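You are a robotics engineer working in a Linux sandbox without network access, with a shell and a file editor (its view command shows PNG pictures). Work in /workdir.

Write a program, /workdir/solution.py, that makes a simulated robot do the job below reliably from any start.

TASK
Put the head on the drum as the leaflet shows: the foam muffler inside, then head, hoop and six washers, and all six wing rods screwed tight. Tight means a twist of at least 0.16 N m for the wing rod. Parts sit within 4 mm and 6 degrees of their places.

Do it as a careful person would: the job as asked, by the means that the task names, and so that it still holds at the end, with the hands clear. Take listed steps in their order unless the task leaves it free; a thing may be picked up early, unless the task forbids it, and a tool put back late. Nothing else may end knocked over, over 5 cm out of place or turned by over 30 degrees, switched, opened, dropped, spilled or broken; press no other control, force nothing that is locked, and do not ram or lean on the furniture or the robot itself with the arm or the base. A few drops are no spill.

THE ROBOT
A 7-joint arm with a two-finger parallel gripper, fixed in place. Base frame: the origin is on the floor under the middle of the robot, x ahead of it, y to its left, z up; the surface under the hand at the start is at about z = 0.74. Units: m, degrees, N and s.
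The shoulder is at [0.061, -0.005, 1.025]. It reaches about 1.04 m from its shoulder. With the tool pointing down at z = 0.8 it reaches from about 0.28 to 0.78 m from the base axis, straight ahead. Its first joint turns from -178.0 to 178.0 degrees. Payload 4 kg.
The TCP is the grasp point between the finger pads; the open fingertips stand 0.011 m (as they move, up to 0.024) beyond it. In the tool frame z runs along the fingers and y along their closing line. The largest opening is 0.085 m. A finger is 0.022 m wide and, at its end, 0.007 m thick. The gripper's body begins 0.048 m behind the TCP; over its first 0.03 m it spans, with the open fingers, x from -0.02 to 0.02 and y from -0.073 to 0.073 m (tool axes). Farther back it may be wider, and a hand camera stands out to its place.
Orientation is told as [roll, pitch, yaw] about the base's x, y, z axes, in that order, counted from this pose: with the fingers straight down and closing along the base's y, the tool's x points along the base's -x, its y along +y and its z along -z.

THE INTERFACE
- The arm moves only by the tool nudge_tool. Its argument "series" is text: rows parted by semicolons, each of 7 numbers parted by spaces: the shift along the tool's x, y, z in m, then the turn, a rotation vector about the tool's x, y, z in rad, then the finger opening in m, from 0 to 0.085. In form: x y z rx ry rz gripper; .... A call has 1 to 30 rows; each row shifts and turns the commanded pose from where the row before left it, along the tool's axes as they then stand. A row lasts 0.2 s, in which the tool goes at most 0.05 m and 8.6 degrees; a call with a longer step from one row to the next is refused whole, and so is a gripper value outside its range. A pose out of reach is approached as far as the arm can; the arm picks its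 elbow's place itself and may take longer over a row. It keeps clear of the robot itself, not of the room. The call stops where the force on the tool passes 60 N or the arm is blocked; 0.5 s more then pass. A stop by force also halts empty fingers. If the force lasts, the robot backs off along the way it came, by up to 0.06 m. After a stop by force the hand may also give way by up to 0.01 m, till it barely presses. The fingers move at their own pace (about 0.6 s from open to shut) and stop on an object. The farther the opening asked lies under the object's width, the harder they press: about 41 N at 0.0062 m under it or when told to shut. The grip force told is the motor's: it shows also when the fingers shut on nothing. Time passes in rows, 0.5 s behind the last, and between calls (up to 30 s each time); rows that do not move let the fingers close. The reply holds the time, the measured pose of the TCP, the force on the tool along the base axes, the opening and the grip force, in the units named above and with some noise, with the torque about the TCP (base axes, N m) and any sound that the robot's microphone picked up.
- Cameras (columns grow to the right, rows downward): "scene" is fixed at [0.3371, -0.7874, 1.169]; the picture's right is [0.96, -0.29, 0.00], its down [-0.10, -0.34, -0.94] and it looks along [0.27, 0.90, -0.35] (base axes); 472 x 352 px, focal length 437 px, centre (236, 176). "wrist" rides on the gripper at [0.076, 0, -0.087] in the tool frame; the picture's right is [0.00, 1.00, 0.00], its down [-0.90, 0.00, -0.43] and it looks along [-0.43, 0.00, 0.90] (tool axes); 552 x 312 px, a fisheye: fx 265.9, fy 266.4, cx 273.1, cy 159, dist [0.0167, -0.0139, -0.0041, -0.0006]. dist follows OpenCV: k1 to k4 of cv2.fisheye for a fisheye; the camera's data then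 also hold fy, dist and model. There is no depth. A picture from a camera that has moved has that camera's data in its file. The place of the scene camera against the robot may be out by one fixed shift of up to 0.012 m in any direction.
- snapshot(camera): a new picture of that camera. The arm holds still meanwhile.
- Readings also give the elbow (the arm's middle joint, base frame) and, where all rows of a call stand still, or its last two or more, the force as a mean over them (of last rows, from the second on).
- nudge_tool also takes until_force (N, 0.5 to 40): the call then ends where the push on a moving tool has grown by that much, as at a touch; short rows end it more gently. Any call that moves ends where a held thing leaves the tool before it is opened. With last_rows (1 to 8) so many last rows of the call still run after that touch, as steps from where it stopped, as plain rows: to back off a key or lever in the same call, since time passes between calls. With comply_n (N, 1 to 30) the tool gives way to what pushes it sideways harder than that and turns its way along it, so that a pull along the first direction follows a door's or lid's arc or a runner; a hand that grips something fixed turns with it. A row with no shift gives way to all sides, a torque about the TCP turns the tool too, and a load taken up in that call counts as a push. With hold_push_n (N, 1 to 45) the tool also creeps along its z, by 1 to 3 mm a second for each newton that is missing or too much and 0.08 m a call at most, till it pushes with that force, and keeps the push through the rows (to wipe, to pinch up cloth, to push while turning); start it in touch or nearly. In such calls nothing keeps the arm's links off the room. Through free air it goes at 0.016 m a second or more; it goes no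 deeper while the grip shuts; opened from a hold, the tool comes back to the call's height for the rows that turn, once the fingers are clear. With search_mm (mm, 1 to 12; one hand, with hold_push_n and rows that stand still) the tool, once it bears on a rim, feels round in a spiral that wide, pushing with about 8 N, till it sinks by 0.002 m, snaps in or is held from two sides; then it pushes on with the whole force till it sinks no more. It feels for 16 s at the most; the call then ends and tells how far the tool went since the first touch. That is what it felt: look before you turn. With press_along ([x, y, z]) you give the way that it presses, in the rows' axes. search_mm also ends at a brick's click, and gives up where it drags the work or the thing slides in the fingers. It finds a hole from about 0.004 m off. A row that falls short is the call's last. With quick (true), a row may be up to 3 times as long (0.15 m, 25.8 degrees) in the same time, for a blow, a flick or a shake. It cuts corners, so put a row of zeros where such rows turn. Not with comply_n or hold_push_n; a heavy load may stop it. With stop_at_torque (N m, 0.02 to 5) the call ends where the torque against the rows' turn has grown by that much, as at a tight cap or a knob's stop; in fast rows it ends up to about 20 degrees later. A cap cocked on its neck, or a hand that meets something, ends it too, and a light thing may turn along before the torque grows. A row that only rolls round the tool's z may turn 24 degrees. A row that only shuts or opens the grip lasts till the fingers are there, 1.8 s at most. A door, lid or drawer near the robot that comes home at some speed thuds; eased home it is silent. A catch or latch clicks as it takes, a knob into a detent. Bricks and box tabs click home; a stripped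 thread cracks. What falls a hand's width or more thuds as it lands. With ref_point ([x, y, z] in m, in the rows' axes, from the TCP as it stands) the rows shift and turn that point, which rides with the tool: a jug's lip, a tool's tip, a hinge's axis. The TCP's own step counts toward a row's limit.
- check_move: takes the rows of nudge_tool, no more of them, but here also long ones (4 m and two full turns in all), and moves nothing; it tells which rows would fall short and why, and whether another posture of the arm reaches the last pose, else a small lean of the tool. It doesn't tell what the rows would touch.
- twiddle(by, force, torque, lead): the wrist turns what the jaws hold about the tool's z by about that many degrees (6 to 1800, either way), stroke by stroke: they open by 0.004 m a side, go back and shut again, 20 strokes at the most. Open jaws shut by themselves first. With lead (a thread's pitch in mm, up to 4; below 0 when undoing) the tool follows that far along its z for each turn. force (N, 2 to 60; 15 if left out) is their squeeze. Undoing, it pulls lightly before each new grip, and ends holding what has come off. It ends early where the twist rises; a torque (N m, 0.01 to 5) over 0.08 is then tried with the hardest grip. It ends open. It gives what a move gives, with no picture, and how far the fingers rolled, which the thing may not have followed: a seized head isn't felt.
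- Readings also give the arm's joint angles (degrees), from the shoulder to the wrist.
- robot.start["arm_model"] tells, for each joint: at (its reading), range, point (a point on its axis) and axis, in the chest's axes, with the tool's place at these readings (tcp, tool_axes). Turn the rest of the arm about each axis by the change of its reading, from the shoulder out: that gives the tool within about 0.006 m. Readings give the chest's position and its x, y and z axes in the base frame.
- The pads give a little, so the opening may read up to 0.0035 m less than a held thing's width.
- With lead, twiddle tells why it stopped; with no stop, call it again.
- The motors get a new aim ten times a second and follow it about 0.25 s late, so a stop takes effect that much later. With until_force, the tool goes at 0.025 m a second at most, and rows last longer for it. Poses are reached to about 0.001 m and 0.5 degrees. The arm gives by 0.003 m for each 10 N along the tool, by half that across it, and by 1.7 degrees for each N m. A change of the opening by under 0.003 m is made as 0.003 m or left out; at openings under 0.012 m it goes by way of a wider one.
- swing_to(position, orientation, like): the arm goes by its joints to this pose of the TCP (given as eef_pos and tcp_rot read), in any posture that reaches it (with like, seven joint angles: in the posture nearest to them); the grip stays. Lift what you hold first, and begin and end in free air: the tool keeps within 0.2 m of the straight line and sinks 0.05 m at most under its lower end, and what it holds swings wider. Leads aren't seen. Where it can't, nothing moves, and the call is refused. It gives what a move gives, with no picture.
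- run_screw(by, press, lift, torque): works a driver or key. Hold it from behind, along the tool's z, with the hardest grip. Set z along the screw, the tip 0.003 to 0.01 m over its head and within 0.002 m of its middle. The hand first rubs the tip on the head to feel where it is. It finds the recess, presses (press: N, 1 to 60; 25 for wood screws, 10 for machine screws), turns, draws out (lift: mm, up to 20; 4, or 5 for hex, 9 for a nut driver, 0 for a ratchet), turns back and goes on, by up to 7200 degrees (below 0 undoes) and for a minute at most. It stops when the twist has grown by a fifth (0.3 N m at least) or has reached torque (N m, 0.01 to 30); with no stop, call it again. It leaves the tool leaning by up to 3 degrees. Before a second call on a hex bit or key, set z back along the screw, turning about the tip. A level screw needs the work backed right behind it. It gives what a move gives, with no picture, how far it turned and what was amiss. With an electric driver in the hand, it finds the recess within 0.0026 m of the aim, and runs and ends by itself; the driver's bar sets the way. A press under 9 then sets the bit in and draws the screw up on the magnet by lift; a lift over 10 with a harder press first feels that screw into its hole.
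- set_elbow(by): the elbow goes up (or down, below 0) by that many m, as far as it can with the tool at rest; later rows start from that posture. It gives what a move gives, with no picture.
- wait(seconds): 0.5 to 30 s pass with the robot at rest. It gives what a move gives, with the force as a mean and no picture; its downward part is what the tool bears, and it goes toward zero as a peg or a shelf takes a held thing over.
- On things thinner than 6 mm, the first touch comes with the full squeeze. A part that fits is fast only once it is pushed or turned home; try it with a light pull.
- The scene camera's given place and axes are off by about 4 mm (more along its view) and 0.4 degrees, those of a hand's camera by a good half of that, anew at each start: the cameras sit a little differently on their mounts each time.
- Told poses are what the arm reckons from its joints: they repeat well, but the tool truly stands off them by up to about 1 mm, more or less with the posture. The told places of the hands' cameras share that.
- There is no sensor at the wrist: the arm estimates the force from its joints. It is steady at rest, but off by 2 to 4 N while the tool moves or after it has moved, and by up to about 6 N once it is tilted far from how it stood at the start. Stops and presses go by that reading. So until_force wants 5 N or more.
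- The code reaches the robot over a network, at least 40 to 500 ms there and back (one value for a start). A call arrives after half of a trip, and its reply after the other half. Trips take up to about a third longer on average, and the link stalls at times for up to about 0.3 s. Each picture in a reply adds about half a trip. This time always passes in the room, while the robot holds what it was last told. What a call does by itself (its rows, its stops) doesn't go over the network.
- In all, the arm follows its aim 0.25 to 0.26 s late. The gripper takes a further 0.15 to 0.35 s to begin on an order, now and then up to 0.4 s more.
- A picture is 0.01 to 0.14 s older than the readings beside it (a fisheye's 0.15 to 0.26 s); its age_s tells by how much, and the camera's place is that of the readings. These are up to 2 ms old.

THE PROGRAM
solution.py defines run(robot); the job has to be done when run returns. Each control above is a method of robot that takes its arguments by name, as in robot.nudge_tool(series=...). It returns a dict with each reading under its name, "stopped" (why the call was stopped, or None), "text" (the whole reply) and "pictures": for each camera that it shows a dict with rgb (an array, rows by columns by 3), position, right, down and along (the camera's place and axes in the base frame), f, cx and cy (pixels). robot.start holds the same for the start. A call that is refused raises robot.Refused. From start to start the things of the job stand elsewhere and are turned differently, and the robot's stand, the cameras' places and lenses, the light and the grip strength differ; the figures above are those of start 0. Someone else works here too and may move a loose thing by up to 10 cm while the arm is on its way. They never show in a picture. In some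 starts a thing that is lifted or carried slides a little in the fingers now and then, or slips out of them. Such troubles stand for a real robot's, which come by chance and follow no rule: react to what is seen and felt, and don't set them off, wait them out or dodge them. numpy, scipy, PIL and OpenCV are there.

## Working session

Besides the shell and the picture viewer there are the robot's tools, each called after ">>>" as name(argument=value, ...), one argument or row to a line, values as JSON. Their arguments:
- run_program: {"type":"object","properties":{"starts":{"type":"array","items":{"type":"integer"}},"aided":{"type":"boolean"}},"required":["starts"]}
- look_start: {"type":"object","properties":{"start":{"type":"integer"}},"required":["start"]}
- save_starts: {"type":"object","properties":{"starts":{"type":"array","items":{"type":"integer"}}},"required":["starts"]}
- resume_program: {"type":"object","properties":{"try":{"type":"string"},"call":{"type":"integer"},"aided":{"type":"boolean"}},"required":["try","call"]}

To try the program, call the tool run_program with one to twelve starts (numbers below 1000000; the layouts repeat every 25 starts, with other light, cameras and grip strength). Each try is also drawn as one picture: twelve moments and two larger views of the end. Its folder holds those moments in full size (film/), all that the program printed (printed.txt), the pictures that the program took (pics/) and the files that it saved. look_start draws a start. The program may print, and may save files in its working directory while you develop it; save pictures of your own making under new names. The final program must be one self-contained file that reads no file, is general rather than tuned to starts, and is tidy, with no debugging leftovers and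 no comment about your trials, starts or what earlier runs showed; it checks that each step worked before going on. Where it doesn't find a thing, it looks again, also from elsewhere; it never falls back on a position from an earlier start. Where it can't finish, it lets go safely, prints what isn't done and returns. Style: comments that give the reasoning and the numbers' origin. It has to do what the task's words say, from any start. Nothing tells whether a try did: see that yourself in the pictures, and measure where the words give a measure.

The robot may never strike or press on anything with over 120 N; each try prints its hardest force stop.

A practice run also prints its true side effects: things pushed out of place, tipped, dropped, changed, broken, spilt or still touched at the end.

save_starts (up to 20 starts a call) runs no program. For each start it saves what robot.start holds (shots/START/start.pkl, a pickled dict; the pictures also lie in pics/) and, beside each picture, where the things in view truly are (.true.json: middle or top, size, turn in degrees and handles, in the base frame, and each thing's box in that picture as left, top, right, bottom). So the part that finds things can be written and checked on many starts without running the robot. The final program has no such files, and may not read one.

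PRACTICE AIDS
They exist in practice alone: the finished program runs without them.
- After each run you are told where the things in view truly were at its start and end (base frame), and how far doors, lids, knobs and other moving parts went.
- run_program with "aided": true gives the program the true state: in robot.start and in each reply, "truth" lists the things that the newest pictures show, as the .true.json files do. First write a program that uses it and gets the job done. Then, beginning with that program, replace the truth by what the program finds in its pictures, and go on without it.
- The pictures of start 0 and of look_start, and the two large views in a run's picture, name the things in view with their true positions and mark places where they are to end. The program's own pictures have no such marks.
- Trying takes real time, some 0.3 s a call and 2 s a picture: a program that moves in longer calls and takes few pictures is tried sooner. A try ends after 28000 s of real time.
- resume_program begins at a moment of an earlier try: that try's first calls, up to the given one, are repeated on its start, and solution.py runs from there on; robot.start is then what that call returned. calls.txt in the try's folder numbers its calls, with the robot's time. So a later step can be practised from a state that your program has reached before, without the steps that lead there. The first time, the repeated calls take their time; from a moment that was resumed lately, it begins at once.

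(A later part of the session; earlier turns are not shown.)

>>> run_program(
  starts=[100,101,102,105,106,108,114,115,116,120,121,124],
  aided=true,
)

```text
start 100: the program ran to its end; ended at 98 s after 75 calls; force stops 0; side effects: none; picture: runs/020_start100/film.png
truly, at the start (base frame, m): drum head middle [0.73, 0.36, 0.794], turned -90.0 degrees; foam muffler middle [0.507, -0.07, 0.77], turned 41.0 degrees; sleeve washer middle [0.566, -0.115, 0.773], turned -90.0 degrees; drum hoop middle [0.733, -0.23, 0.769], turned -90.0 degrees; sleeve washer middle [0.566, -0.16, 0.773], turned -90.0 degrees; sleeve washer middle [0.566, -0.25, 0.773], turned -90.0 degrees; sleeve washer middle [0.566, -0.205, 0.773], turned -90.0 degrees; sleeve washer middle [0.566, -0.295, 0.773], turned -90.0 degrees; sleeve washer middle [0.566, -0.34, 0.773], turned -90.0 degrees; wing rod middle [0.506, 0.319, 0.747], turned -73.0 degrees; wing rod middle [0.488, 0.46, 0.747], turned 39.0 degrees; wing rod middle [0.46, 0.469, 0.75], turned 120.0 degrees; wing rod middle [0.527, 0.203, 0.748], turned 19.0 degrees; wing rod middle [0.543, 0.356, 0.772], turned -91.0 degrees; wing rod middle [0.566, 0.282, 0.79], turned 0.0 degrees
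truly, at the end (base frame, m): drum head middle [0.73, 0.36, 0.794], turned -90.0 degrees; foam muffler middle [0.507, -0.07, 0.77], turned 41.0 degrees; sleeve washer middle [0.566, -0.115, 0.773], turned -90.0 degrees; drum hoop middle [0.733, -0.23, 0.769], turned -90.0 degrees; sleeve washer middle [0.566, -0.16, 0.773], turned -90.0 degrees; sleeve washer middle [0.566, -0.25, 0.773], turned -90.0 degrees; sleeve washer middle [0.566, -0.205, 0.773], turned -90.0 degrees; sleeve washer middle [0.566, -0.295, 0.773], turned -90.0 degrees; sleeve washer middle [0.566, -0.34, 0.773], turned -90.0 degrees; wing rod middle [0.506, 0.319, 0.747], turned -73.0 degrees; wing rod middle [0.488, 0.46, 0.747], turned 39.0 degrees; wing rod middle [0.46, 0.469, 0.75], turned 120.0 degrees; wing rod middle [0.527, 0.203, 0.748], turned 19.0 degrees; wing rod middle [0.543, 0.356, 0.772], turned -91.0 degrees; wing rod middle [0.566, 0.282, 0.79], turned 0.0 degrees; drum work board middle [0.708, 0.065, 0.769], turned -90.0 degrees

start 101: the program ran to its end; ended at 100 s after 80 calls; force stops 0; side effects: none; picture: runs/020_start101/film.png
truly, at the start (base frame, m): drum head middle [0.68, 0.31, 0.794], turned -90.0 degrees; foam muffler middle [0.457, -0.088, 0.77], turned 141.0 degrees; sleeve washer middle [0.516, -0.165, 0.773], turned -90.0 degrees; drum hoop middle [0.683, -0.28, 0.769], turned -90.0 degrees; sleeve washer middle [0.516, -0.21, 0.773], turned -90.0 degrees; sleeve washer middle [0.516, -0.3, 0.773], turned -90.0 degrees; sleeve washer middle [0.516, -0.255, 0.773], turned -90.0 degrees; sleeve washer middle [0.516, -0.345, 0.773], turned -90.0 degrees; sleeve washer middle [0.516, -0.39, 0.773], turned -90.0 degrees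; wing rod middle [0.455, 0.215, 0.747], turned -97.0 degrees; wing rod middle [0.478, 0.351, 0.748], turned -152.0 degrees; wing rod middle [0.556, 0.49, 0.747], turned -57.0 degrees; wing rod middle [0.541, 0.171, 0.761], turned 157.0 degrees; wing rod middle [0.449, 0.315, 0.747], turned -130.0 degrees; wing rod middle [0.537, 0.222, 0.789], turned -25.0 degrees; drum shell middle [0.693, 0.015, 0.791], turned -90.0 degrees
truly, at the end (base frame, m): drum head middle [0.68, 0.31, 0.794], turned -90.0 degrees; foam muffler middle [0.457, -0.088, 0.77], turned 141.0 degrees; sleeve washer middle [0.516, -0.165, 0.773], turned -90.0 degrees; drum hoop middle [0.683, -0.28, 0.769], turned -90.0 degrees; sleeve washer middle [0.516, -0.21, 0.773], turned -90.0 degrees; sleeve washer middle [0.516, -0.3, 0.773], turned -90.0 degrees; sleeve washer middle [0.516, -0.255, 0.773], turned -90.0 degrees; sleeve washer middle [0.516, -0.345, 0.773], turned -90.0 degrees; sleeve washer middle [0.516, -0.39, 0.773], turned -90.0 degrees; wing rod middle [0.455, 0.215, 0.747], turned -97.0 degrees; wing rod middle [0.478, 0.351, 0.748], turned -152.0 degrees; wing rod middle [0.541, 0.171, 0.761], turned 157.0 degrees; wing rod middle [0.449, 0.315, 0.747], turned -130.0 degrees; wing rod middle [0.537, 0.222, 0.789], turned -25.0 degrees; drum work board middle [0.658, 0.015, 0.769], turned -90.0 degrees; drum shell middle [0.693, 0.015, 0.791], turned -90.0 degrees

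start 102: the program ran to its end; ended at 116 s after 82 calls; force stops 0; side effects: none; picture: runs/020_start102/film.png
truly, at the start (base frame, m): drum head middle [0.68, 0.36, 0.794], turned -90.0 degrees; foam muffler middle [0.503, -0.045, 0.784], turned -100.0 degrees; sleeve washer middle [0.516, -0.115, 0.773], turned -90.0 degrees; drum hoop middle [0.683, -0.23, 0.769], turned -90.0 degrees; sleeve washer middle [0.516, -0.16, 0.773], turned -90.0 degrees; sleeve washer middle [0.516, -0.25, 0.773], turned -90.0 degrees; sleeve washer middle [0.516, -0.205, 0.773], turned -90.0 degrees; sleeve washer middle [0.516, -0.295, 0.773], turned -90.0 degrees; sleeve washer middle [0.516, -0.34, 0.773], turned -90.0 degrees; wing rod middle [0.453, 0.299, 0.747], turned -34.0 degrees; wing rod middle [0.458, 0.411, 0.747], turned -77.0 degrees; wing rod middle [0.482, 0.448, 0.758], turned -90.0 degrees; wing rod middle [0.495, 0.218, 0.761], turned 5.0 degrees; wing rod middle [0.442, 0.5, 0.747], turned -59.0 degrees; wing rod middle [0.54, 0.311, 0.764], turned -84.0 degrees; drum work board middle [0.658, 0.065, 0.769], turned -90.0 degrees
truly, at the end (base frame, m): drum head middle [0.68, 0.36, 0.794], turned -90.0 degrees; foam muffler middle [0.503, -0.045, 0.784], turned -100.0 degrees; sleeve washer middle [0.516, -0.115, 0.773], turned -90.0 degrees; drum hoop middle [0.683, -0.23, 0.769], turned -90.0 degrees; sleeve washer middle [0.516, -0.16, 0.773], turned -90.0 degrees; sleeve washer middle [0.516, -0.25, 0.773], turned -90.0 degrees; sleeve washer middle [0.516, -0.205, 0.773], turned -90.0 degrees; sleeve washer middle [0.516, -0.295, 0.773], turned -90.0 degrees; sleeve washer middle [0.516, -0.34, 0.773], turned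 -90.0 degrees; wing rod middle [0.453, 0.299, 0.747], turned -34.0 degrees; wing rod middle [0.458, 0.411, 0.747], turned -77.0 degrees; wing rod middle [0.482, 0.448, 0.758], turned -90.0 degrees; wing rod middle [0.495, 0.218, 0.761], turned 5.0 degrees; wing rod middle [0.442, 0.5, 0.747], turned -59.0 degrees; wing rod middle [0.54, 0.311, 0.764], turned -84.0 degrees; drum work board middle [0.658, 0.065, 0.769], turned -90.0 degrees

start 105: the program ran to its end; ended at 82 s after 59 calls; force stops 0; side effects: none; picture: runs/020_start105/film.png
truly, at the start (base frame, m): drum head middle [0.226, 0.806, 0.794], turned -45.0 degrees; foam muffler middle [0.409, 0.4, 0.784], turned -135.0 degrees; sleeve washer middle [0.446, 0.354, 0.773], turned -45.0 degrees; drum hoop middle [0.646, 0.391, 0.769], turned -45.0 degrees; sleeve washer middle [0.478, 0.323, 0.773], turned -45.0 degrees; sleeve washer middle [0.542, 0.259, 0.773], turned -45.0 degrees; sleeve washer middle [0.51, 0.291, 0.773], turned -45.0 degrees; sleeve washer middle [0.573, 0.227, 0.773], turned -45.0 degrees; sleeve washer middle [0.605, 0.195, 0.773], turned -45.0 degrees; wing rod middle [0.118, 0.655, 0.789], turned -58.0 degrees; wing rod middle [0.037, 0.701, 0.751], turned -23.0 degrees; wing rod middle [0.071, 0.622, 0.747], turned 70.0 degrees; wing rod middle [0.183, 0.534, 0.747], turned -74.0 degrees; wing rod middle [0.017, 0.803, 0.757], turned 25.0 degrees; wing rod middle [0.194, 0.656, 0.761], turned -148.0 degrees; drum work board middle [0.419, 0.582, 0.769], turned -45.0 degrees
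truly, at the end (base frame, m): drum head middle [0.226, 0.806, 0.794], turned -45.0 degrees; foam muffler middle [0.409, 0.4, 0.784], turned -135.0 degrees; sleeve washer middle [0.446, 0.354, 0.773], turned -45.0 degrees; drum hoop middle [0.646, 0.391, 0.769], turned -45.0 degrees; sleeve washer middle [0.478, 0.323, 0.773], turned -45.0 degrees; sleeve washer middle [0.542, 0.259, 0.773], turned -45.0 degrees; sleeve washer middle [0.51, 0.291, 0.773], turned -45.0 degrees; sleeve washer middle [0.573, 0.227, 0.773], turned -45.0 degrees; sleeve washer middle [0.605, 0.195, 0.773], turned -45.0 degrees; wing rod middle [0.118, 0.655, 0.789], turned -58.0 degrees; wing rod middle [0.037, 0.701, 0.751], turned -23.0 degrees; wing rod middle [0.071, 0.622, 0.747], turned 70.0 degrees; wing rod middle [0.183, 0.534, 0.747], turned -74.0 degrees; wing rod middle [0.017, 0.803, 0.757], turned 25.0 degrees; wing rod middle [0.194, 0.656, 0.761], turned -148.0 degrees; purple towel middle [-0.097, 0.855, 0.761], its own corners [[-0.046, 0.786, 0.744], [-0.14, 0.791, 0.745], [-0.263, 0.88, 0.719], [-0.013, 1.02, 0.748]], 35% lying open

start 106: the program ran to its end; ended at 114 s after 72 calls; force stops 0; side effects: none; picture: runs/020_start106/film.png
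truly, at the start (base frame, m): drum head middle [0.806, -0.226, 0.794], turned -135.0 degrees; foam muffler middle [0.534, -0.172, 0.77], turned 3.0 degrees; sleeve washer middle [0.354, -0.446, 0.773], turned -135.0 degrees; drum hoop middle [0.391, -0.646, 0.769], turned -135.0 degrees; sleeve washer middle [0.322, -0.478, 0.773], turned -135.0 degrees; sleeve washer middle [0.259, -0.542, 0.773], turned -135.0 degrees; sleeve washer middle [0.291, -0.51, 0.773], turned -135.0 degrees; sleeve washer middle [0.227, -0.573, 0.773], turned -135.0 degrees; sleeve washer middle [0.195, -0.605, 0.773], turned -135.0 degrees; wing rod middle [0.594, -0.083, 0.747], turned 108.0 degrees; wing rod middle [0.71, 0.017, 0.747], turned -68.0 degrees; wing rod middle [0.735, -0.066, 0.79], turned -45.0 degrees; wing rod middle [0.602, -0.199, 0.79], turned -45.0 degrees; wing rod middle [0.661, -0.071, 0.747], turned -87.0 degrees; wing rod middle [0.591, -0.15, 0.747], turned 104.0 degrees
truly, at the end (base frame, m): drum head middle [0.806, -0.226, 0.794], turned -135.0 degrees; foam muffler middle [0.534, -0.172, 0.77], turned 3.0 degrees; sleeve washer middle [0.354, -0.446, 0.773], turned -135.0 degrees; drum hoop middle [0.391, -0.646, 0.769], turned -135.0 degrees; sleeve washer middle [0.322, -0.478, 0.773], turned -135.0 degrees; sleeve washer middle [0.259, -0.542, 0.773], turned -135.0 degrees; sleeve washer middle [0.291, -0.51, 0.773], turned -135.0 degrees; sleeve washer middle [0.227, -0.573, 0.773], turned -135.0 degrees; sleeve washer middle [0.195, -0.605, 0.773], turned -135.0 degrees; wing rod middle [0.594, -0.083, 0.747], turned 108.0 degrees; wing rod middle [0.71, 0.017, 0.747], turned -68.0 degrees; wing rod middle [0.735, -0.066, 0.79], turned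 -45.0 degrees; wing rod middle [0.602, -0.199, 0.79], turned -45.0 degrees; wing rod middle [0.661, -0.071, 0.747], turned -87.0 degrees; wing rod middle [0.591, -0.15, 0.747], turned 104.0 degrees; purple towel middle [0.855, 0.097, 0.761], its own corners [[0.786, 0.046, 0.744], [0.791, 0.14, 0.745], [0.88, 0.263, 0.719], [1.02, 0.013, 0.748]], 35% lying open

start 108: the program ran to its end; ended at 125 s after 79 calls; force stops 0; side effects: none; picture: runs/020_start108/film.png
truly, at the start (base frame, m): drum head middle [0.73, 0.16, 0.794], turned -90.0 degrees; foam muffler middle [0.506, -0.25, 0.77], turned -49.0 degrees; sleeve washer middle [0.566, -0.315, 0.773], turned -90.0 degrees; drum hoop middle [0.733, -0.43, 0.769], turned -90.0 degrees; sleeve washer middle [0.566, -0.36, 0.773], turned -90.0 degrees; sleeve washer middle [0.566, -0.45, 0.773], turned -90.0 degrees; sleeve washer middle [0.566, -0.405, 0.773], turned -90.0 degrees; sleeve washer middle [0.566, -0.495, 0.773], turned -90.0 degrees; sleeve washer middle [0.566, -0.54, 0.773], turned -90.0 degrees; wing rod middle [0.464, 0.197, 0.747], turned 4.0 degrees; wing rod middle [0.466, 0.263, 0.747], turned 97.0 degrees; wing rod middle [0.504, 0.264, 0.747], turned 102.0 degrees; wing rod middle [0.487, -0.039, 0.747], turned -48.0 degrees; wing rod middle [0.516, 0.219, 0.75], turned -107.0 degrees; wing rod middle [0.566, 0.082, 0.79], turned 0.0 degrees; purple towel middle [0.536, 0.422, 0.761], its own corners [[0.524, 0.338, 0.744], [0.46, 0.408, 0.745], [0.437, 0.558, 0.719], [0.713, 0.48, 0.748]], 35% lying open
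truly, at the end (base frame, m): drum head middle [0.73, 0.16, 0.794], turned -90.0 degrees; foam muffler middle [0.506, -0.25, 0.77], turned -49.0 degrees; sleeve washer middle [0.566, -0.315, 0.773], turned -90.0 degrees; drum hoop middle [0.733, -0.43, 0.769], turned -90.0 degrees; sleeve washer middle [0.566, -0.36, 0.773], turned -90.0 degrees; sleeve washer middle [0.566, -0.45, 0.773], turned -90.0 degrees; sleeve washer middle [0.566, -0.405, 0.773], turned -90.0 degrees; sleeve washer middle [0.566, -0.495, 0.773], turned -90.0 degrees; sleeve washer middle [0.566, -0.54, 0.773], turned -90.0 degrees; wing rod middle [0.464, 0.197, 0.747], turned 4.0 degrees; wing rod middle [0.466, 0.263, 0.747], turned 97.0 degrees; wing rod middle [0.504, 0.264, 0.747], turned 102.0 degrees; wing rod middle [0.487, -0.039, 0.747], turned -48.0 degrees; wing rod middle [0.516, 0.219, 0.75], turned -107.0 degrees; wing rod middle [0.566, 0.082, 0.79], turned 0.0 degrees; purple towel middle [0.536, 0.422, 0.761], its own corners [[0.524, 0.338, 0.744], [0.46, 0.408, 0.745], [0.437, 0.558, 0.719], [0.713, 0.48, 0.748]], 35% lying open

start 114: the program ran to its end; ended at 93 s after 76 calls; force stops 0; side effects: none; picture: runs/020_start114/film.png
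truly, at the start (base frame, m): drum head middle [0.68, 0.26, 0.794], turned -90.0 degrees; foam muffler middle [0.427, -0.157, 0.767], turned -89.0 degrees; sleeve washer middle [0.516, -0.215, 0.773], turned -90.0 degrees; drum hoop middle [0.683, -0.33, 0.769], turned -90.0 degrees; sleeve washer middle [0.516, -0.26, 0.773], turned -90.0 degrees; sleeve washer middle [0.516, -0.35, 0.773], turned -90.0 degrees; sleeve washer middle [0.516, -0.305, 0.773], turned -90.0 degrees; sleeve washer middle [0.516, -0.395, 0.773], turned -90.0 degrees; sleeve washer middle [0.516, -0.44, 0.773], turned -90.0 degrees; wing rod middle [0.459, 0.139, 0.747], turned 132.0 degrees; wing rod middle [0.464, 0.369, 0.747], turned -5.0 degrees; wing rod middle [0.368, 0.25, 0.747], turned -26.0 degrees; wing rod middle [0.552, 0.119, 0.761], turned 132.0 degrees; wing rod middle [0.474, 0.23, 0.747], turned -22.0 degrees; wing rod middle [0.476, 0.289, 0.747], turned -30.0 degrees; drum shell middle [0.693, -0.035, 0.791], turned -90.0 degrees
truly, at the end (base frame, m): drum head middle [0.68, 0.26, 0.794], turned -90.0 degrees; foam muffler middle [0.427, -0.157, 0.767], turned -89.0 degrees; sleeve washer middle [0.516, -0.215, 0.773], turned -90.0 degrees; drum hoop middle [0.683, -0.33, 0.769], turned -90.0 degrees; sleeve washer middle [0.516, -0.26, 0.773], turned -90.0 degrees; sleeve washer middle [0.516, -0.35, 0.773], turned -90.0 degrees; sleeve washer middle [0.516, -0.305, 0.773], turned -90.0 degrees; sleeve washer middle [0.516, -0.395, 0.773], turned -90.0 degrees; sleeve washer middle [0.516, -0.44, 0.773], turned -90.0 degrees; wing rod middle [0.459, 0.139, 0.747], turned 132.0 degrees; wing rod middle [0.464, 0.369, 0.747], turned -5.0 degrees; wing rod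 middle [0.368, 0.25, 0.747], turned -26.0 degrees; wing rod middle [0.552, 0.119, 0.761], turned 132.0 degrees; wing rod middle [0.474, 0.23, 0.747], turned -22.0 degrees; wing rod middle [0.476, 0.289, 0.747], turned -30.0 degrees; purple towel middle [0.486, 0.523, 0.761], its own corners [[0.474, 0.438, 0.744], [0.41, 0.508, 0.745], [0.387, 0.658, 0.719], [0.663, 0.58, 0.748]], 35% lying open

start 115: the program ran to its end; ended at 119 s after 71 calls; force stops 0; side effects: none; picture: runs/020_start115/film.png
truly, at the start (base frame, m): drum head middle [0.68, 0.46, 0.794], turned -90.0 degrees; foam muffler middle [0.526, 0.065, 0.784], turned -90.0 degrees; sleeve washer middle [0.516, -0.015, 0.773], turned -90.0 degrees; drum hoop middle [0.683, -0.13, 0.769], turned -90.0 degrees; sleeve washer middle [0.516, -0.06, 0.773], turned -90.0 degrees; sleeve washer middle [0.516, -0.15, 0.773], turned -90.0 degrees; sleeve washer middle [0.516, -0.105, 0.773], turned -90.0 degrees; sleeve washer middle [0.516, -0.195, 0.773], turned -90.0 degrees; sleeve washer middle [0.516, -0.24, 0.773], turned -90.0 degrees; wing rod middle [0.429, 0.509, 0.746], turned -177.0 degrees; wing rod middle [0.497, 0.532, 0.789], turned 83.0 degrees; wing rod middle [0.47, 0.565, 0.748], turned -139.0 degrees; wing rod middle [0.598, 0.323, 0.761], turned -108.0 degrees; wing rod middle [0.45, 0.501, 0.747], turned 6.0 degrees; wing rod middle [0.469, 0.417, 0.747], turned 6.0 degrees; drum work board middle [0.658, 0.165, 0.769], turned -90.0 degrees
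truly, at the end (base frame, m): drum head middle [0.68, 0.46, 0.794], turned -90.0 degrees; foam muffler middle [0.526, 0.065, 0.784], turned -90.0 degrees; sleeve washer middle [0.516, -0.015, 0.773], turned -90.0 degrees; drum hoop middle [0.683, -0.13, 0.769], turned -90.0 degrees; sleeve washer middle [0.516, -0.06, 0.773], turned -90.0 degrees; sleeve washer middle [0.516, -0.15, 0.773], turned -90.0 degrees; sleeve washer middle [0.516, -0.105, 0.773], turned -90.0 degrees; sleeve washer middle [0.516, -0.195, 0.773], turned -90.0 degrees; sleeve washer middle [0.516, -0.24, 0.773], turned -90.0 degrees; wing rod middle [0.429, 0.509, 0.746], turned -177.0 degrees; wing rod middle [0.499, 0.53, 0.79], turned 106.0 degrees; wing rod middle [0.47, 0.565, 0.748], turned -139.0 degrees; wing rod middle [0.598, 0.323, 0.761], turned -108.0 degrees; wing rod middle [0.45, 0.501, 0.747], turned 6.0 degrees; wing rod middle [0.469, 0.417, 0.747], turned 6.0 degrees; purple towel middle [0.486, 0.723, 0.761], its own corners [[0.474, 0.638, 0.744], [0.41, 0.708, 0.745], [0.387, 0.858, 0.719], [0.663, 0.78, 0.748]], 35% lying open

start 116: the program ran to its end; ended at 123 s after 75 calls; force stops 0; side effects: none; picture: runs/020_start116/film.png
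truly, at the start (base frame, m): drum head middle [0.73, 0.36, 0.794], turned -90.0 degrees; foam muffler middle [0.479, -0.045, 0.77], turned -41.0 degrees; sleeve washer middle [0.566, -0.115, 0.773], turned -90.0 degrees; drum hoop middle [0.733, -0.23, 0.769], turned -90.0 degrees; sleeve washer middle [0.566, -0.16, 0.773], turned -90.0 degrees; sleeve washer middle [0.566, -0.25, 0.773], turned -90.0 degrees; sleeve washer middle [0.566, -0.205, 0.773], turned -90.0 degrees; sleeve washer middle [0.566, -0.295, 0.773], turned -90.0 degrees; sleeve washer middle [0.566, -0.34, 0.773], turned -90.0 degrees; wing rod middle [0.489, 0.315, 0.75], turned 161.0 degrees; wing rod middle [0.527, 0.385, 0.747], turned -3.0 degrees; wing rod middle [0.51, 0.373, 0.753], turned -137.0 degrees; wing rod middle [0.516, 0.188, 0.747], turned -170.0 degrees; wing rod middle [0.506, 0.46, 0.747], turned -109.0 degrees; wing rod middle [0.533, 0.245, 0.772], turned 161.0 degrees
truly, at the end (base frame, m): drum head middle [0.73, 0.36, 0.794], turned -90.0 degrees; foam muffler middle [0.479, -0.045, 0.77], turned -41.0 degrees; sleeve washer middle [0.566, -0.115, 0.773], turned -90.0 degrees; drum hoop middle [0.733, -0.23, 0.769], turned -90.0 degrees; sleeve washer middle [0.566, -0.16, 0.773], turned -90.0 degrees; sleeve washer middle [0.566, -0.25, 0.773], turned -90.0 degrees; sleeve washer middle [0.566, -0.205, 0.773], turned -90.0 degrees; sleeve washer middle [0.566, -0.295, 0.773], turned -90.0 degrees; sleeve washer middle [0.566, -0.34, 0.773], turned -90.0 degrees; wing rod middle [0.489, 0.315, 0.75], turned 161.0 degrees; wing rod middle [0.531, 0.387, 0.747], turned -9.0 degrees; wing rod middle [0.521, 0.377, 0.754], turned -168.0 degrees; wing rod middle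 [0.516, 0.188, 0.747], turned -170.0 degrees; wing rod middle [0.506, 0.46, 0.747], turned -109.0 degrees; wing rod middle [0.533, 0.245, 0.772], turned 161.0 degrees; purple towel middle [0.536, 0.622, 0.761], its own corners [[0.524, 0.538, 0.744], [0.46, 0.608, 0.745], [0.437, 0.758, 0.719], [0.713, 0.68, 0.748]], 35% lying open

start 120: the program ran to its end; ended at 117 s after 75 calls; force stops 0; side effects: none; picture: runs/020_start120/film.png
truly, at the start (base frame, m): drum head middle [0.73, 0.31, 0.794], turned -90.0 degrees; foam muffler middle [0.471, 0.166, 0.77], turned -69.0 degrees; sleeve washer middle [0.566, -0.165, 0.773], turned -90.0 degrees; drum hoop middle [0.733, -0.28, 0.769], turned -90.0 degrees; sleeve washer middle [0.566, -0.21, 0.773], turned -90.0 degrees; sleeve washer middle [0.566, -0.3, 0.773], turned -90.0 degrees; sleeve washer middle [0.566, -0.255, 0.773], turned -90.0 degrees; sleeve washer middle [0.566, -0.345, 0.773], turned -90.0 degrees; sleeve washer middle [0.566, -0.39, 0.773], turned -90.0 degrees; wing rod middle [0.479, 0.34, 0.747], turned 153.0 degrees; wing rod middle [0.45, 0.396, 0.747], turned -41.0 degrees; wing rod middle [0.496, 0.446, 0.747], turned 134.0 degrees; wing rod middle [0.67, 0.169, 0.761], turned -34.0 degrees; wing rod middle [0.535, 0.346, 0.772], turned -31.0 degrees; wing rod middle [0.599, 0.237, 0.763], turned -153.0 degrees; drum work board middle [0.708, 0.015, 0.769], turned -90.0 degrees
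truly, at the end (base frame, m): drum head middle [0.73, 0.31, 0.794], turned -90.0 degrees; foam muffler middle [0.471, 0.166, 0.77], turned -69.0 degrees; sleeve washer middle [0.566, -0.165, 0.773], turned -90.0 degrees; drum hoop middle [0.733, -0.28, 0.769], turned -90.0 degrees; sleeve washer middle [0.566, -0.21, 0.773], turned -90.0 degrees; sleeve washer middle [0.566, -0.3, 0.773], turned -90.0 degrees; sleeve washer middle [0.566, -0.255, 0.773], turned -90.0 degrees; sleeve washer middle [0.566, -0.345, 0.773], turned -90.0 degrees; sleeve washer middle [0.566, -0.39, 0.773], turned -90.0 degrees; wing rod middle [0.479, 0.34, 0.747], turned 153.0 degrees; wing rod middle [0.45, 0.396, 0.747], turned -41.0 degrees; wing rod middle [0.496, 0.446, 0.747], turned 134.0 degrees; wing rod middle [0.67, 0.169, 0.761], turned -34.0 degrees; wing rod middle [0.535, 0.346, 0.772], turned -31.0 degrees; wing rod middle [0.599, 0.237, 0.763], turned -153.0 degrees; purple towel middle [0.536, 0.572, 0.761], its own corners [[0.524, 0.488, 0.744], [0.46, 0.558, 0.745], [0.437, 0.708, 0.719], [0.713, 0.63, 0.748]], 35% lying open

start 121: the program ran to its end; ended at 105 s after 71 calls; force stops 0; side effects: none; picture: runs/020_start121/film.png
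truly, at the start (base frame, m): drum head middle [0.68, 0.46, 0.794], turned -90.0 degrees; foam muffler middle [0.533, 0.067, 0.784], turned -89.0 degrees; sleeve washer middle [0.516, -0.015, 0.773], turned -90.0 degrees; drum hoop middle [0.683, -0.13, 0.769], turned -90.0 degrees; sleeve washer middle [0.516, -0.06, 0.773], turned -90.0 degrees; sleeve washer middle [0.516, -0.15, 0.773], turned -90.0 degrees; sleeve washer middle [0.516, -0.105, 0.773], turned -90.0 degrees; sleeve washer middle [0.516, -0.195, 0.773], turned -90.0 degrees; sleeve washer middle [0.516, -0.24, 0.773], turned -90.0 degrees; wing rod middle [0.49, 0.606, 0.747], turned -40.0 degrees; wing rod middle [0.462, 0.485, 0.747], turned -128.0 degrees; wing rod middle [0.465, 0.422, 0.75], turned -82.0 degrees; wing rod middle [0.475, 0.041, 0.752], turned -100.0 degrees; wing rod middle [0.516, 0.476, 0.79], turned 0.0 degrees; wing rod middle [0.63, 0.322, 0.761], turned -55.0 degrees
truly, at the end (base frame, m): drum head middle [0.68, 0.46, 0.794], turned -90.0 degrees; foam muffler middle [0.533, 0.067, 0.784], turned -89.0 degrees; drum hoop middle [0.683, -0.13, 0.769], turned -90.0 degrees; wing rod middle [0.49, 0.606, 0.747], turned -40.0 degrees; wing rod middle [0.462, 0.485, 0.747], turned -128.0 degrees; wing rod middle [0.465, 0.422, 0.75], turned -82.0 degrees; wing rod middle [0.475, 0.041, 0.752], turned -100.0 degrees; wing rod middle [0.516, 0.476, 0.79], turned 0.0 degrees; wing rod middle [0.63, 0.322, 0.761], turned -55.0 degrees; purple towel middle [0.486, 0.723, 0.761], its own corners [[0.473, 0.638, 0.744], [0.41, 0.708, 0.745], [0.387, 0.858, 0.719], [0.662, 0.78, 0.748]], 35% lying open; drum work board middle [0.658, 0.165, 0.769], turned -90.0 degrees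; drum shell middle [0.693, 0.165, 0.791], turned -90.0 degrees

start 124: the program ran to its end; ended at 126 s after 72 calls; force stops 0; side effects: none; picture: runs/020_start124/film.png
truly, at the start (base frame, m): drum head middle [0.73, 0.31, 0.794], turned -90.0 degrees; foam muffler middle [0.512, -0.097, 0.777], turned 150.0 degrees; sleeve washer middle [0.566, -0.165, 0.773], turned -90.0 degrees; drum hoop middle [0.733, -0.28, 0.769], turned -90.0 degrees; sleeve washer middle [0.566, -0.21, 0.773], turned -90.0 degrees; sleeve washer middle [0.566, -0.3, 0.773], turned -90.0 degrees; sleeve washer middle [0.566, -0.255, 0.773], turned -90.0 degrees; sleeve washer middle [0.566, -0.345, 0.773], turned -90.0 degrees; sleeve washer middle [0.566, -0.39, 0.773], turned -90.0 degrees; wing rod middle [0.539, 0.366, 0.772], turned -63.0 degrees; wing rod middle [0.555, 0.473, 0.746], turned 142.0 degrees; wing rod middle [0.45, 0.42, 0.747], turned -24.0 degrees; wing rod middle [0.633, 0.169, 0.761], turned -8.0 degrees; wing rod middle [0.457, 0.234, 0.747], turned 108.0 degrees; wing rod middle [0.511, 0.215, 0.751], turned -176.0 degrees
truly, at the end (base frame, m): drum head middle [0.73, 0.31, 0.794], turned -90.0 degrees; foam muffler middle [0.512, -0.097, 0.777], turned 150.0 degrees; sleeve washer middle [0.566, -0.165, 0.773], turned -90.0 degrees; drum hoop middle [0.733, -0.28, 0.769], turned -90.0 degrees; sleeve washer middle [0.566, -0.21, 0.773], turned -90.0 degrees; sleeve washer middle [0.566, -0.3, 0.773], turned -90.0 degrees; sleeve washer middle [0.566, -0.255, 0.773], turned -90.0 degrees; sleeve washer middle [0.566, -0.345, 0.773], turned -90.0 degrees; sleeve washer middle [0.566, -0.39, 0.773], turned -90.0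 degrees; wing rod middle [0.539, 0.366, 0.772], turned -63.0 degrees; wing rod middle [0.555, 0.473, 0.746], turned 142.0 degrees; wing rod middle [0.45, 0.42, 0.747], turned -24.0 degrees; wing rod middle [0.633, 0.169, 0.761], turned -8.0 degrees; wing rod middle [0.457, 0.234, 0.747], turned 108.0 degrees; wing rod middle [0.511, 0.215, 0.751], turned -176.0 degrees; purple towel middle [0.536, 0.573, 0.76], its own corners [[0.523, 0.488, 0.744], [0.46, 0.558, 0.745], [0.437, 0.708, 0.719], [0.712, 0.63, 0.748]], 35% lying open
```

```bash
cd /workdir; ls; ls src exp tools; wc -l src/*.py; cat src/a_core.py src/b_solid.py
```

```text
__pycache__
exp
pics
runs
shots
solution.py
src
start0
tools
view
exp:
base.py
dev.py
e1.py
e10.py
e11.py
e12.py
e13.py
e14.py
e2.py
e3.py
e4.py
e5.py
e6.py
e7.py
e8.py
e9.py

src:
a_core.py
b_solid.py
c_arm.py
d_view.py
e_board.py

tools:
lib.py
mk.sh
mont.py
p.sh
rods.py
show.py
truths.py
  150 src/a_core.py
   64 src/b_solid.py
  150 src/c_arm.py
   99 src/d_view.py
   53 src/e_board.py
  516 total
from functools import lru_cache

import cv2
import numpy as np
from scipy import ndimage
from scipy.optimize import least_squares, minimize
from scipy.spatial.transform import Rotation

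UP = np.array([0.0, 0.0, 1.0])
DOWN = np.diag([-1.0, 1.0, -1.0])      # tool axes at roll = pitch = yaw = 0
TABLE = 0.74
PIXEL_CENTRE = 0.0
CAMERA = np.array([0.076, 0.0, -0.087])     # the hand's camera in the tool frame


class Failed(Exception):
    """A step could not be done."""


def unit(v):
    v = np.asarray(v, float)
    return v / np.linalg.norm(v)


def turn(axis, degrees):
    return Rotation.from_rotvec(unit(axis) * np.radians(degrees)).as_matrix()


def heading(degrees):
    return np.array([np.cos(np.radians(degrees)), np.sin(np.radians(degrees)), 0.0])


def bearing(v):
    return float(np.degrees(np.arctan2(v[1], v[0])))


def wrap(degrees, period=360.0):
    return (degrees + period / 2) % period - period / 2


def angle(u, v):
    return float(np.degrees(np.arccos(np.clip(unit(u) @ unit(v), -1, 1))))


def turn_between(A, B):
    return float(np.degrees(np.arccos(np.clip((np.trace(A.T @ B) - 1) / 2, -1, 1))))


def at(p, z):
    return np.array([p[0], p[1], z])


def tool(yaw, lean=0.0, roll=0.0):
    """Tool axes: the fingers lean from straight down toward the heading yaw, and the
    camera (at roll 0) is behind them, looking that way too."""
    return turn(UP, yaw) @ turn([0, 1, 0], -lean) @ DOWN @ turn(UP, roll)


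def frame(z, y):
    """Axes with the given z, and a y as near as can be to the given one."""
    z = unit(z)
    x = unit(np.cross(y, z))
    return np.column_stack([x, np.cross(z, x), z])


def tip_reach(opening):
    """How far the fingertips stand beyond the TCP. They swing on parallel links, 57.5 mm long,
    which gives the stated 11 mm when open and 24 mm when shut."""
    return np.sqrt(0.0575 ** 2 - (opening / 2 - 0.0055) ** 2) - 0.033


class Kinematics:
    """The arm's own model, used to choose postures that keep clear of the joint limits."""

    def __init__(self, start):
        model = start["arm_model"]
        chest = np.array(start["chest position"])
        self.zero = np.array(model["at"], float)
        self.limit = np.array(model["range"], float)
        self.points = np.array(model["point"]) + chest
        self.axes = np.array([unit(a) for a in model["axis"]])
        self.cross = np.array([np.cross(np.eye(3), a) for a in self.axes])
        self.tcp = np.array(model["tcp"]) + chest
        self.tool_axes = Rotation.from_matrix(np.array(model["tool_axes"]).T).as_matrix()

    def forward(self, q):
        """TCP, tool axes, and the place and axis of every joint."""
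        R, t = np.eye(3), np.zeros(3)
        points, axes = np.empty((7, 3)), np.empty((7, 3))
        for i, a in enumerate(np.radians(q - self.zero)):
            points[i], axes[i] = R @ self.points[i] + t, R @ self.axes[i]
            K = self.cross[i]
            R = R @ (np.eye(3) + np.sin(a) * K + (1 - np.cos(a)) * K @ K)
            t = points[i] - R @ self.points[i]
        return R @ self.tcp + t, R @ self.tool_axes, points, axes

    def solve(self, p, R, q, steps=40):
        """Damped least squares from q, with the elbow's swivel (joint 3) nearly held."""
        q = np.array(q, float)
        weight = np.array([1, 1, 0.05, 1, 1, 1, 1])
        for _ in range(steps):
            here, axes_now, points, axes = self.forward(q)
            error = np.r_[p - here, 0.3 * Rotation.from_matrix(R @ axes_now.T).as_rotvec()]
            size = np.linalg.norm(error)
            if size < 3e-4:
                return q
            J = np.vstack([np.cross(axes, here - points).T, 0.3 * axes.T]) * weight
            step = weight * (J.T @ np.linalg.solve(J @ J.T + 2e-4 * np.eye(6), error))
            q += np.degrees(step * min(1.0, 0.5 / np.abs(step).max()))
        return None

    def margin(self, q):
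        """Degrees left to the nearest joint limit; a nearly straight elbow counts as one."""
        return min(np.min(q - self.limit[:, 0]), np.min(self.limit[:, 1] - q), q[3] - 12)

    def postures(self, p, R):
        """Elbow-up postures that reach the pose, with either bend of the wrist."""
        wrist = p - 0.31 * R[:, 2]
        found = []
        for swivel in (0, 25, -25, 55, -55):
            seed = [bearing(wrist - self.points[0]) + 0.5 * swivel, 40, swivel, 80, 0, 0, 0]
            q = self.aim_wrist(wrist, R, np.array(seed, float))
            q = None if q is None else self.solve(p, R, q)
            if q is None:
                continue
            for flip in (0, 1):
                other = wrap(q + flip * np.array([0, 0, 0, 0, 180, -2 * q[5], 180]))
                other = self.solve(p, R, other)
                if other is not None and self.margin(wrap(other)) > 0:
                    found.append(wrap(other))
        return found

    def aim_wrist(self, wrist, R, q):
        """A first guess: joints 1, 2 and 4 bring the wrist there, 5 to 7 give the orientation."""
        for _ in range(15):
            _, _, points, axes = self.forward(q)
            error = wrist - points[5]
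            if np.linalg.norm(error) < 0.004:
                break
            J = np.cross(axes[[0, 1, 3]], points[5] - points[[0, 1, 3]]).T
            step = J.T @ np.linalg.solve(J @ J.T + 1e-3 * np.eye(3), error)
            q[[0, 1, 3]] += np.degrees(step * min(1.0, 0.4 / np.abs(step).max()))
        else:
            if np.linalg.norm(error) > 0.02:
                return None
        _, straight, _, axes = self.forward(q)
        basis = frame(axes[4], axes[5])
        a, b, c = Rotation.from_matrix(basis.T @ R @ straight.T @ basis).as_euler("ZYZ", degrees=True)
        q[4:] = a, b, c * np.sign(axes[4] @ axes[6])
        return q


# ---------------------------------------------------------------------------- solids

class Box:
    def __init__(self, centre, axes, half):
        self.centre, self.axes, self.half = np.array(centre), axes, np.array(half)
        self.reach = np.linalg.norm(half)

    def distance(self, points):
        d = np.abs((points - self.centre) @ self.axes) - self.half
        return np.linalg.norm(np.maximum(d, 0), axis=-1) + np.minimum(d.max(-1), 0)


class Cylinder:
    """From one end's middle to the other's; with a bore it is a tube."""

    def __init__(self, a, b, radius, bore=None):
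        self.centre, self.axis = (a + b) / 2, unit(b - a)
        self.half, self.radius, self.bore = np.linalg.norm(b - a) / 2, radius, bore
        self.reach = np.hypot(self.half, radius)

    def distance(self, points):
        v = points - self.centre
        h = v @ self.axis
        r = np.sqrt(np.maximum((v * v).sum(-1) - h * h, 0))
        across = r - self.radius if self.bore is None else np.maximum(r - self.radius, self.bore - r)
        along = np.abs(h) - self.half
        return np.hypot(np.maximum(across, 0), np.maximum(along, 0)) + np.minimum(np.maximum(across, along), 0)


def post(p, low, high, radius, bore=None):
    return Cylinder(at(p, low), at(p, high), radius, bore)


@lru_cache(None)
def hand_shape(opening):
    """The hand as balls (x, y, z, radius) in the tool frame. The fingertips are bare points of
    their surface; the rest, measured off pictures of the hand, is a little too big."""
    tip, h = tip_reach(opening), opening / 2
    balls = []
    for back, thick in ((0, .007), (.004, .007), (.008, .007), (.013, .008), (.019, .009), (.026, .012),
                        (.0375, .020)):
        balls += [(x, side * y, tip - back, 0) for x in np.linspace(-.011, .011, 6)
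                  for y in (h, h + thick) for side in (-1, 1)]
    for back, wide in ((.047, .031), (.059, .041), (.072, .052), (.087, .063), (.104, .063)):
        outer = min(h + wide, .075)
        balls += [(x, y, tip - back, .009) for x in (-.012, .012)
                  for y in np.linspace(.009 - outer, outer - .009, 7) if back > .06 or abs(y) > h + .008]
    balls += [(0, 0, z, .05) for z in np.arange(-.115, -.33, -.03)]
    balls += [(.078, y, -.095, .022) for y in (-.008, .008)] + [(.055, 0, -.115, .022)]
    balls += [(.055, y, -.175, .032) for y in (-.02, .02)]
    return np.array(balls)


def clearance(p, R, balls, solids):
    """The least gap between the balls, riding with a tool at this pose, and the table or the solids."""
    points = p + balls[:, :3] @ R.T
    gap = np.min(points[:, 2] - balls[:, 3]) - TABLE
    return min(gap, gap_to(points, balls[:, 3], solids))


def gap_to(points, radii, solids):
    return min([np.min(solid.distance(points) - radii) for solid in solids], default=1.0)
```

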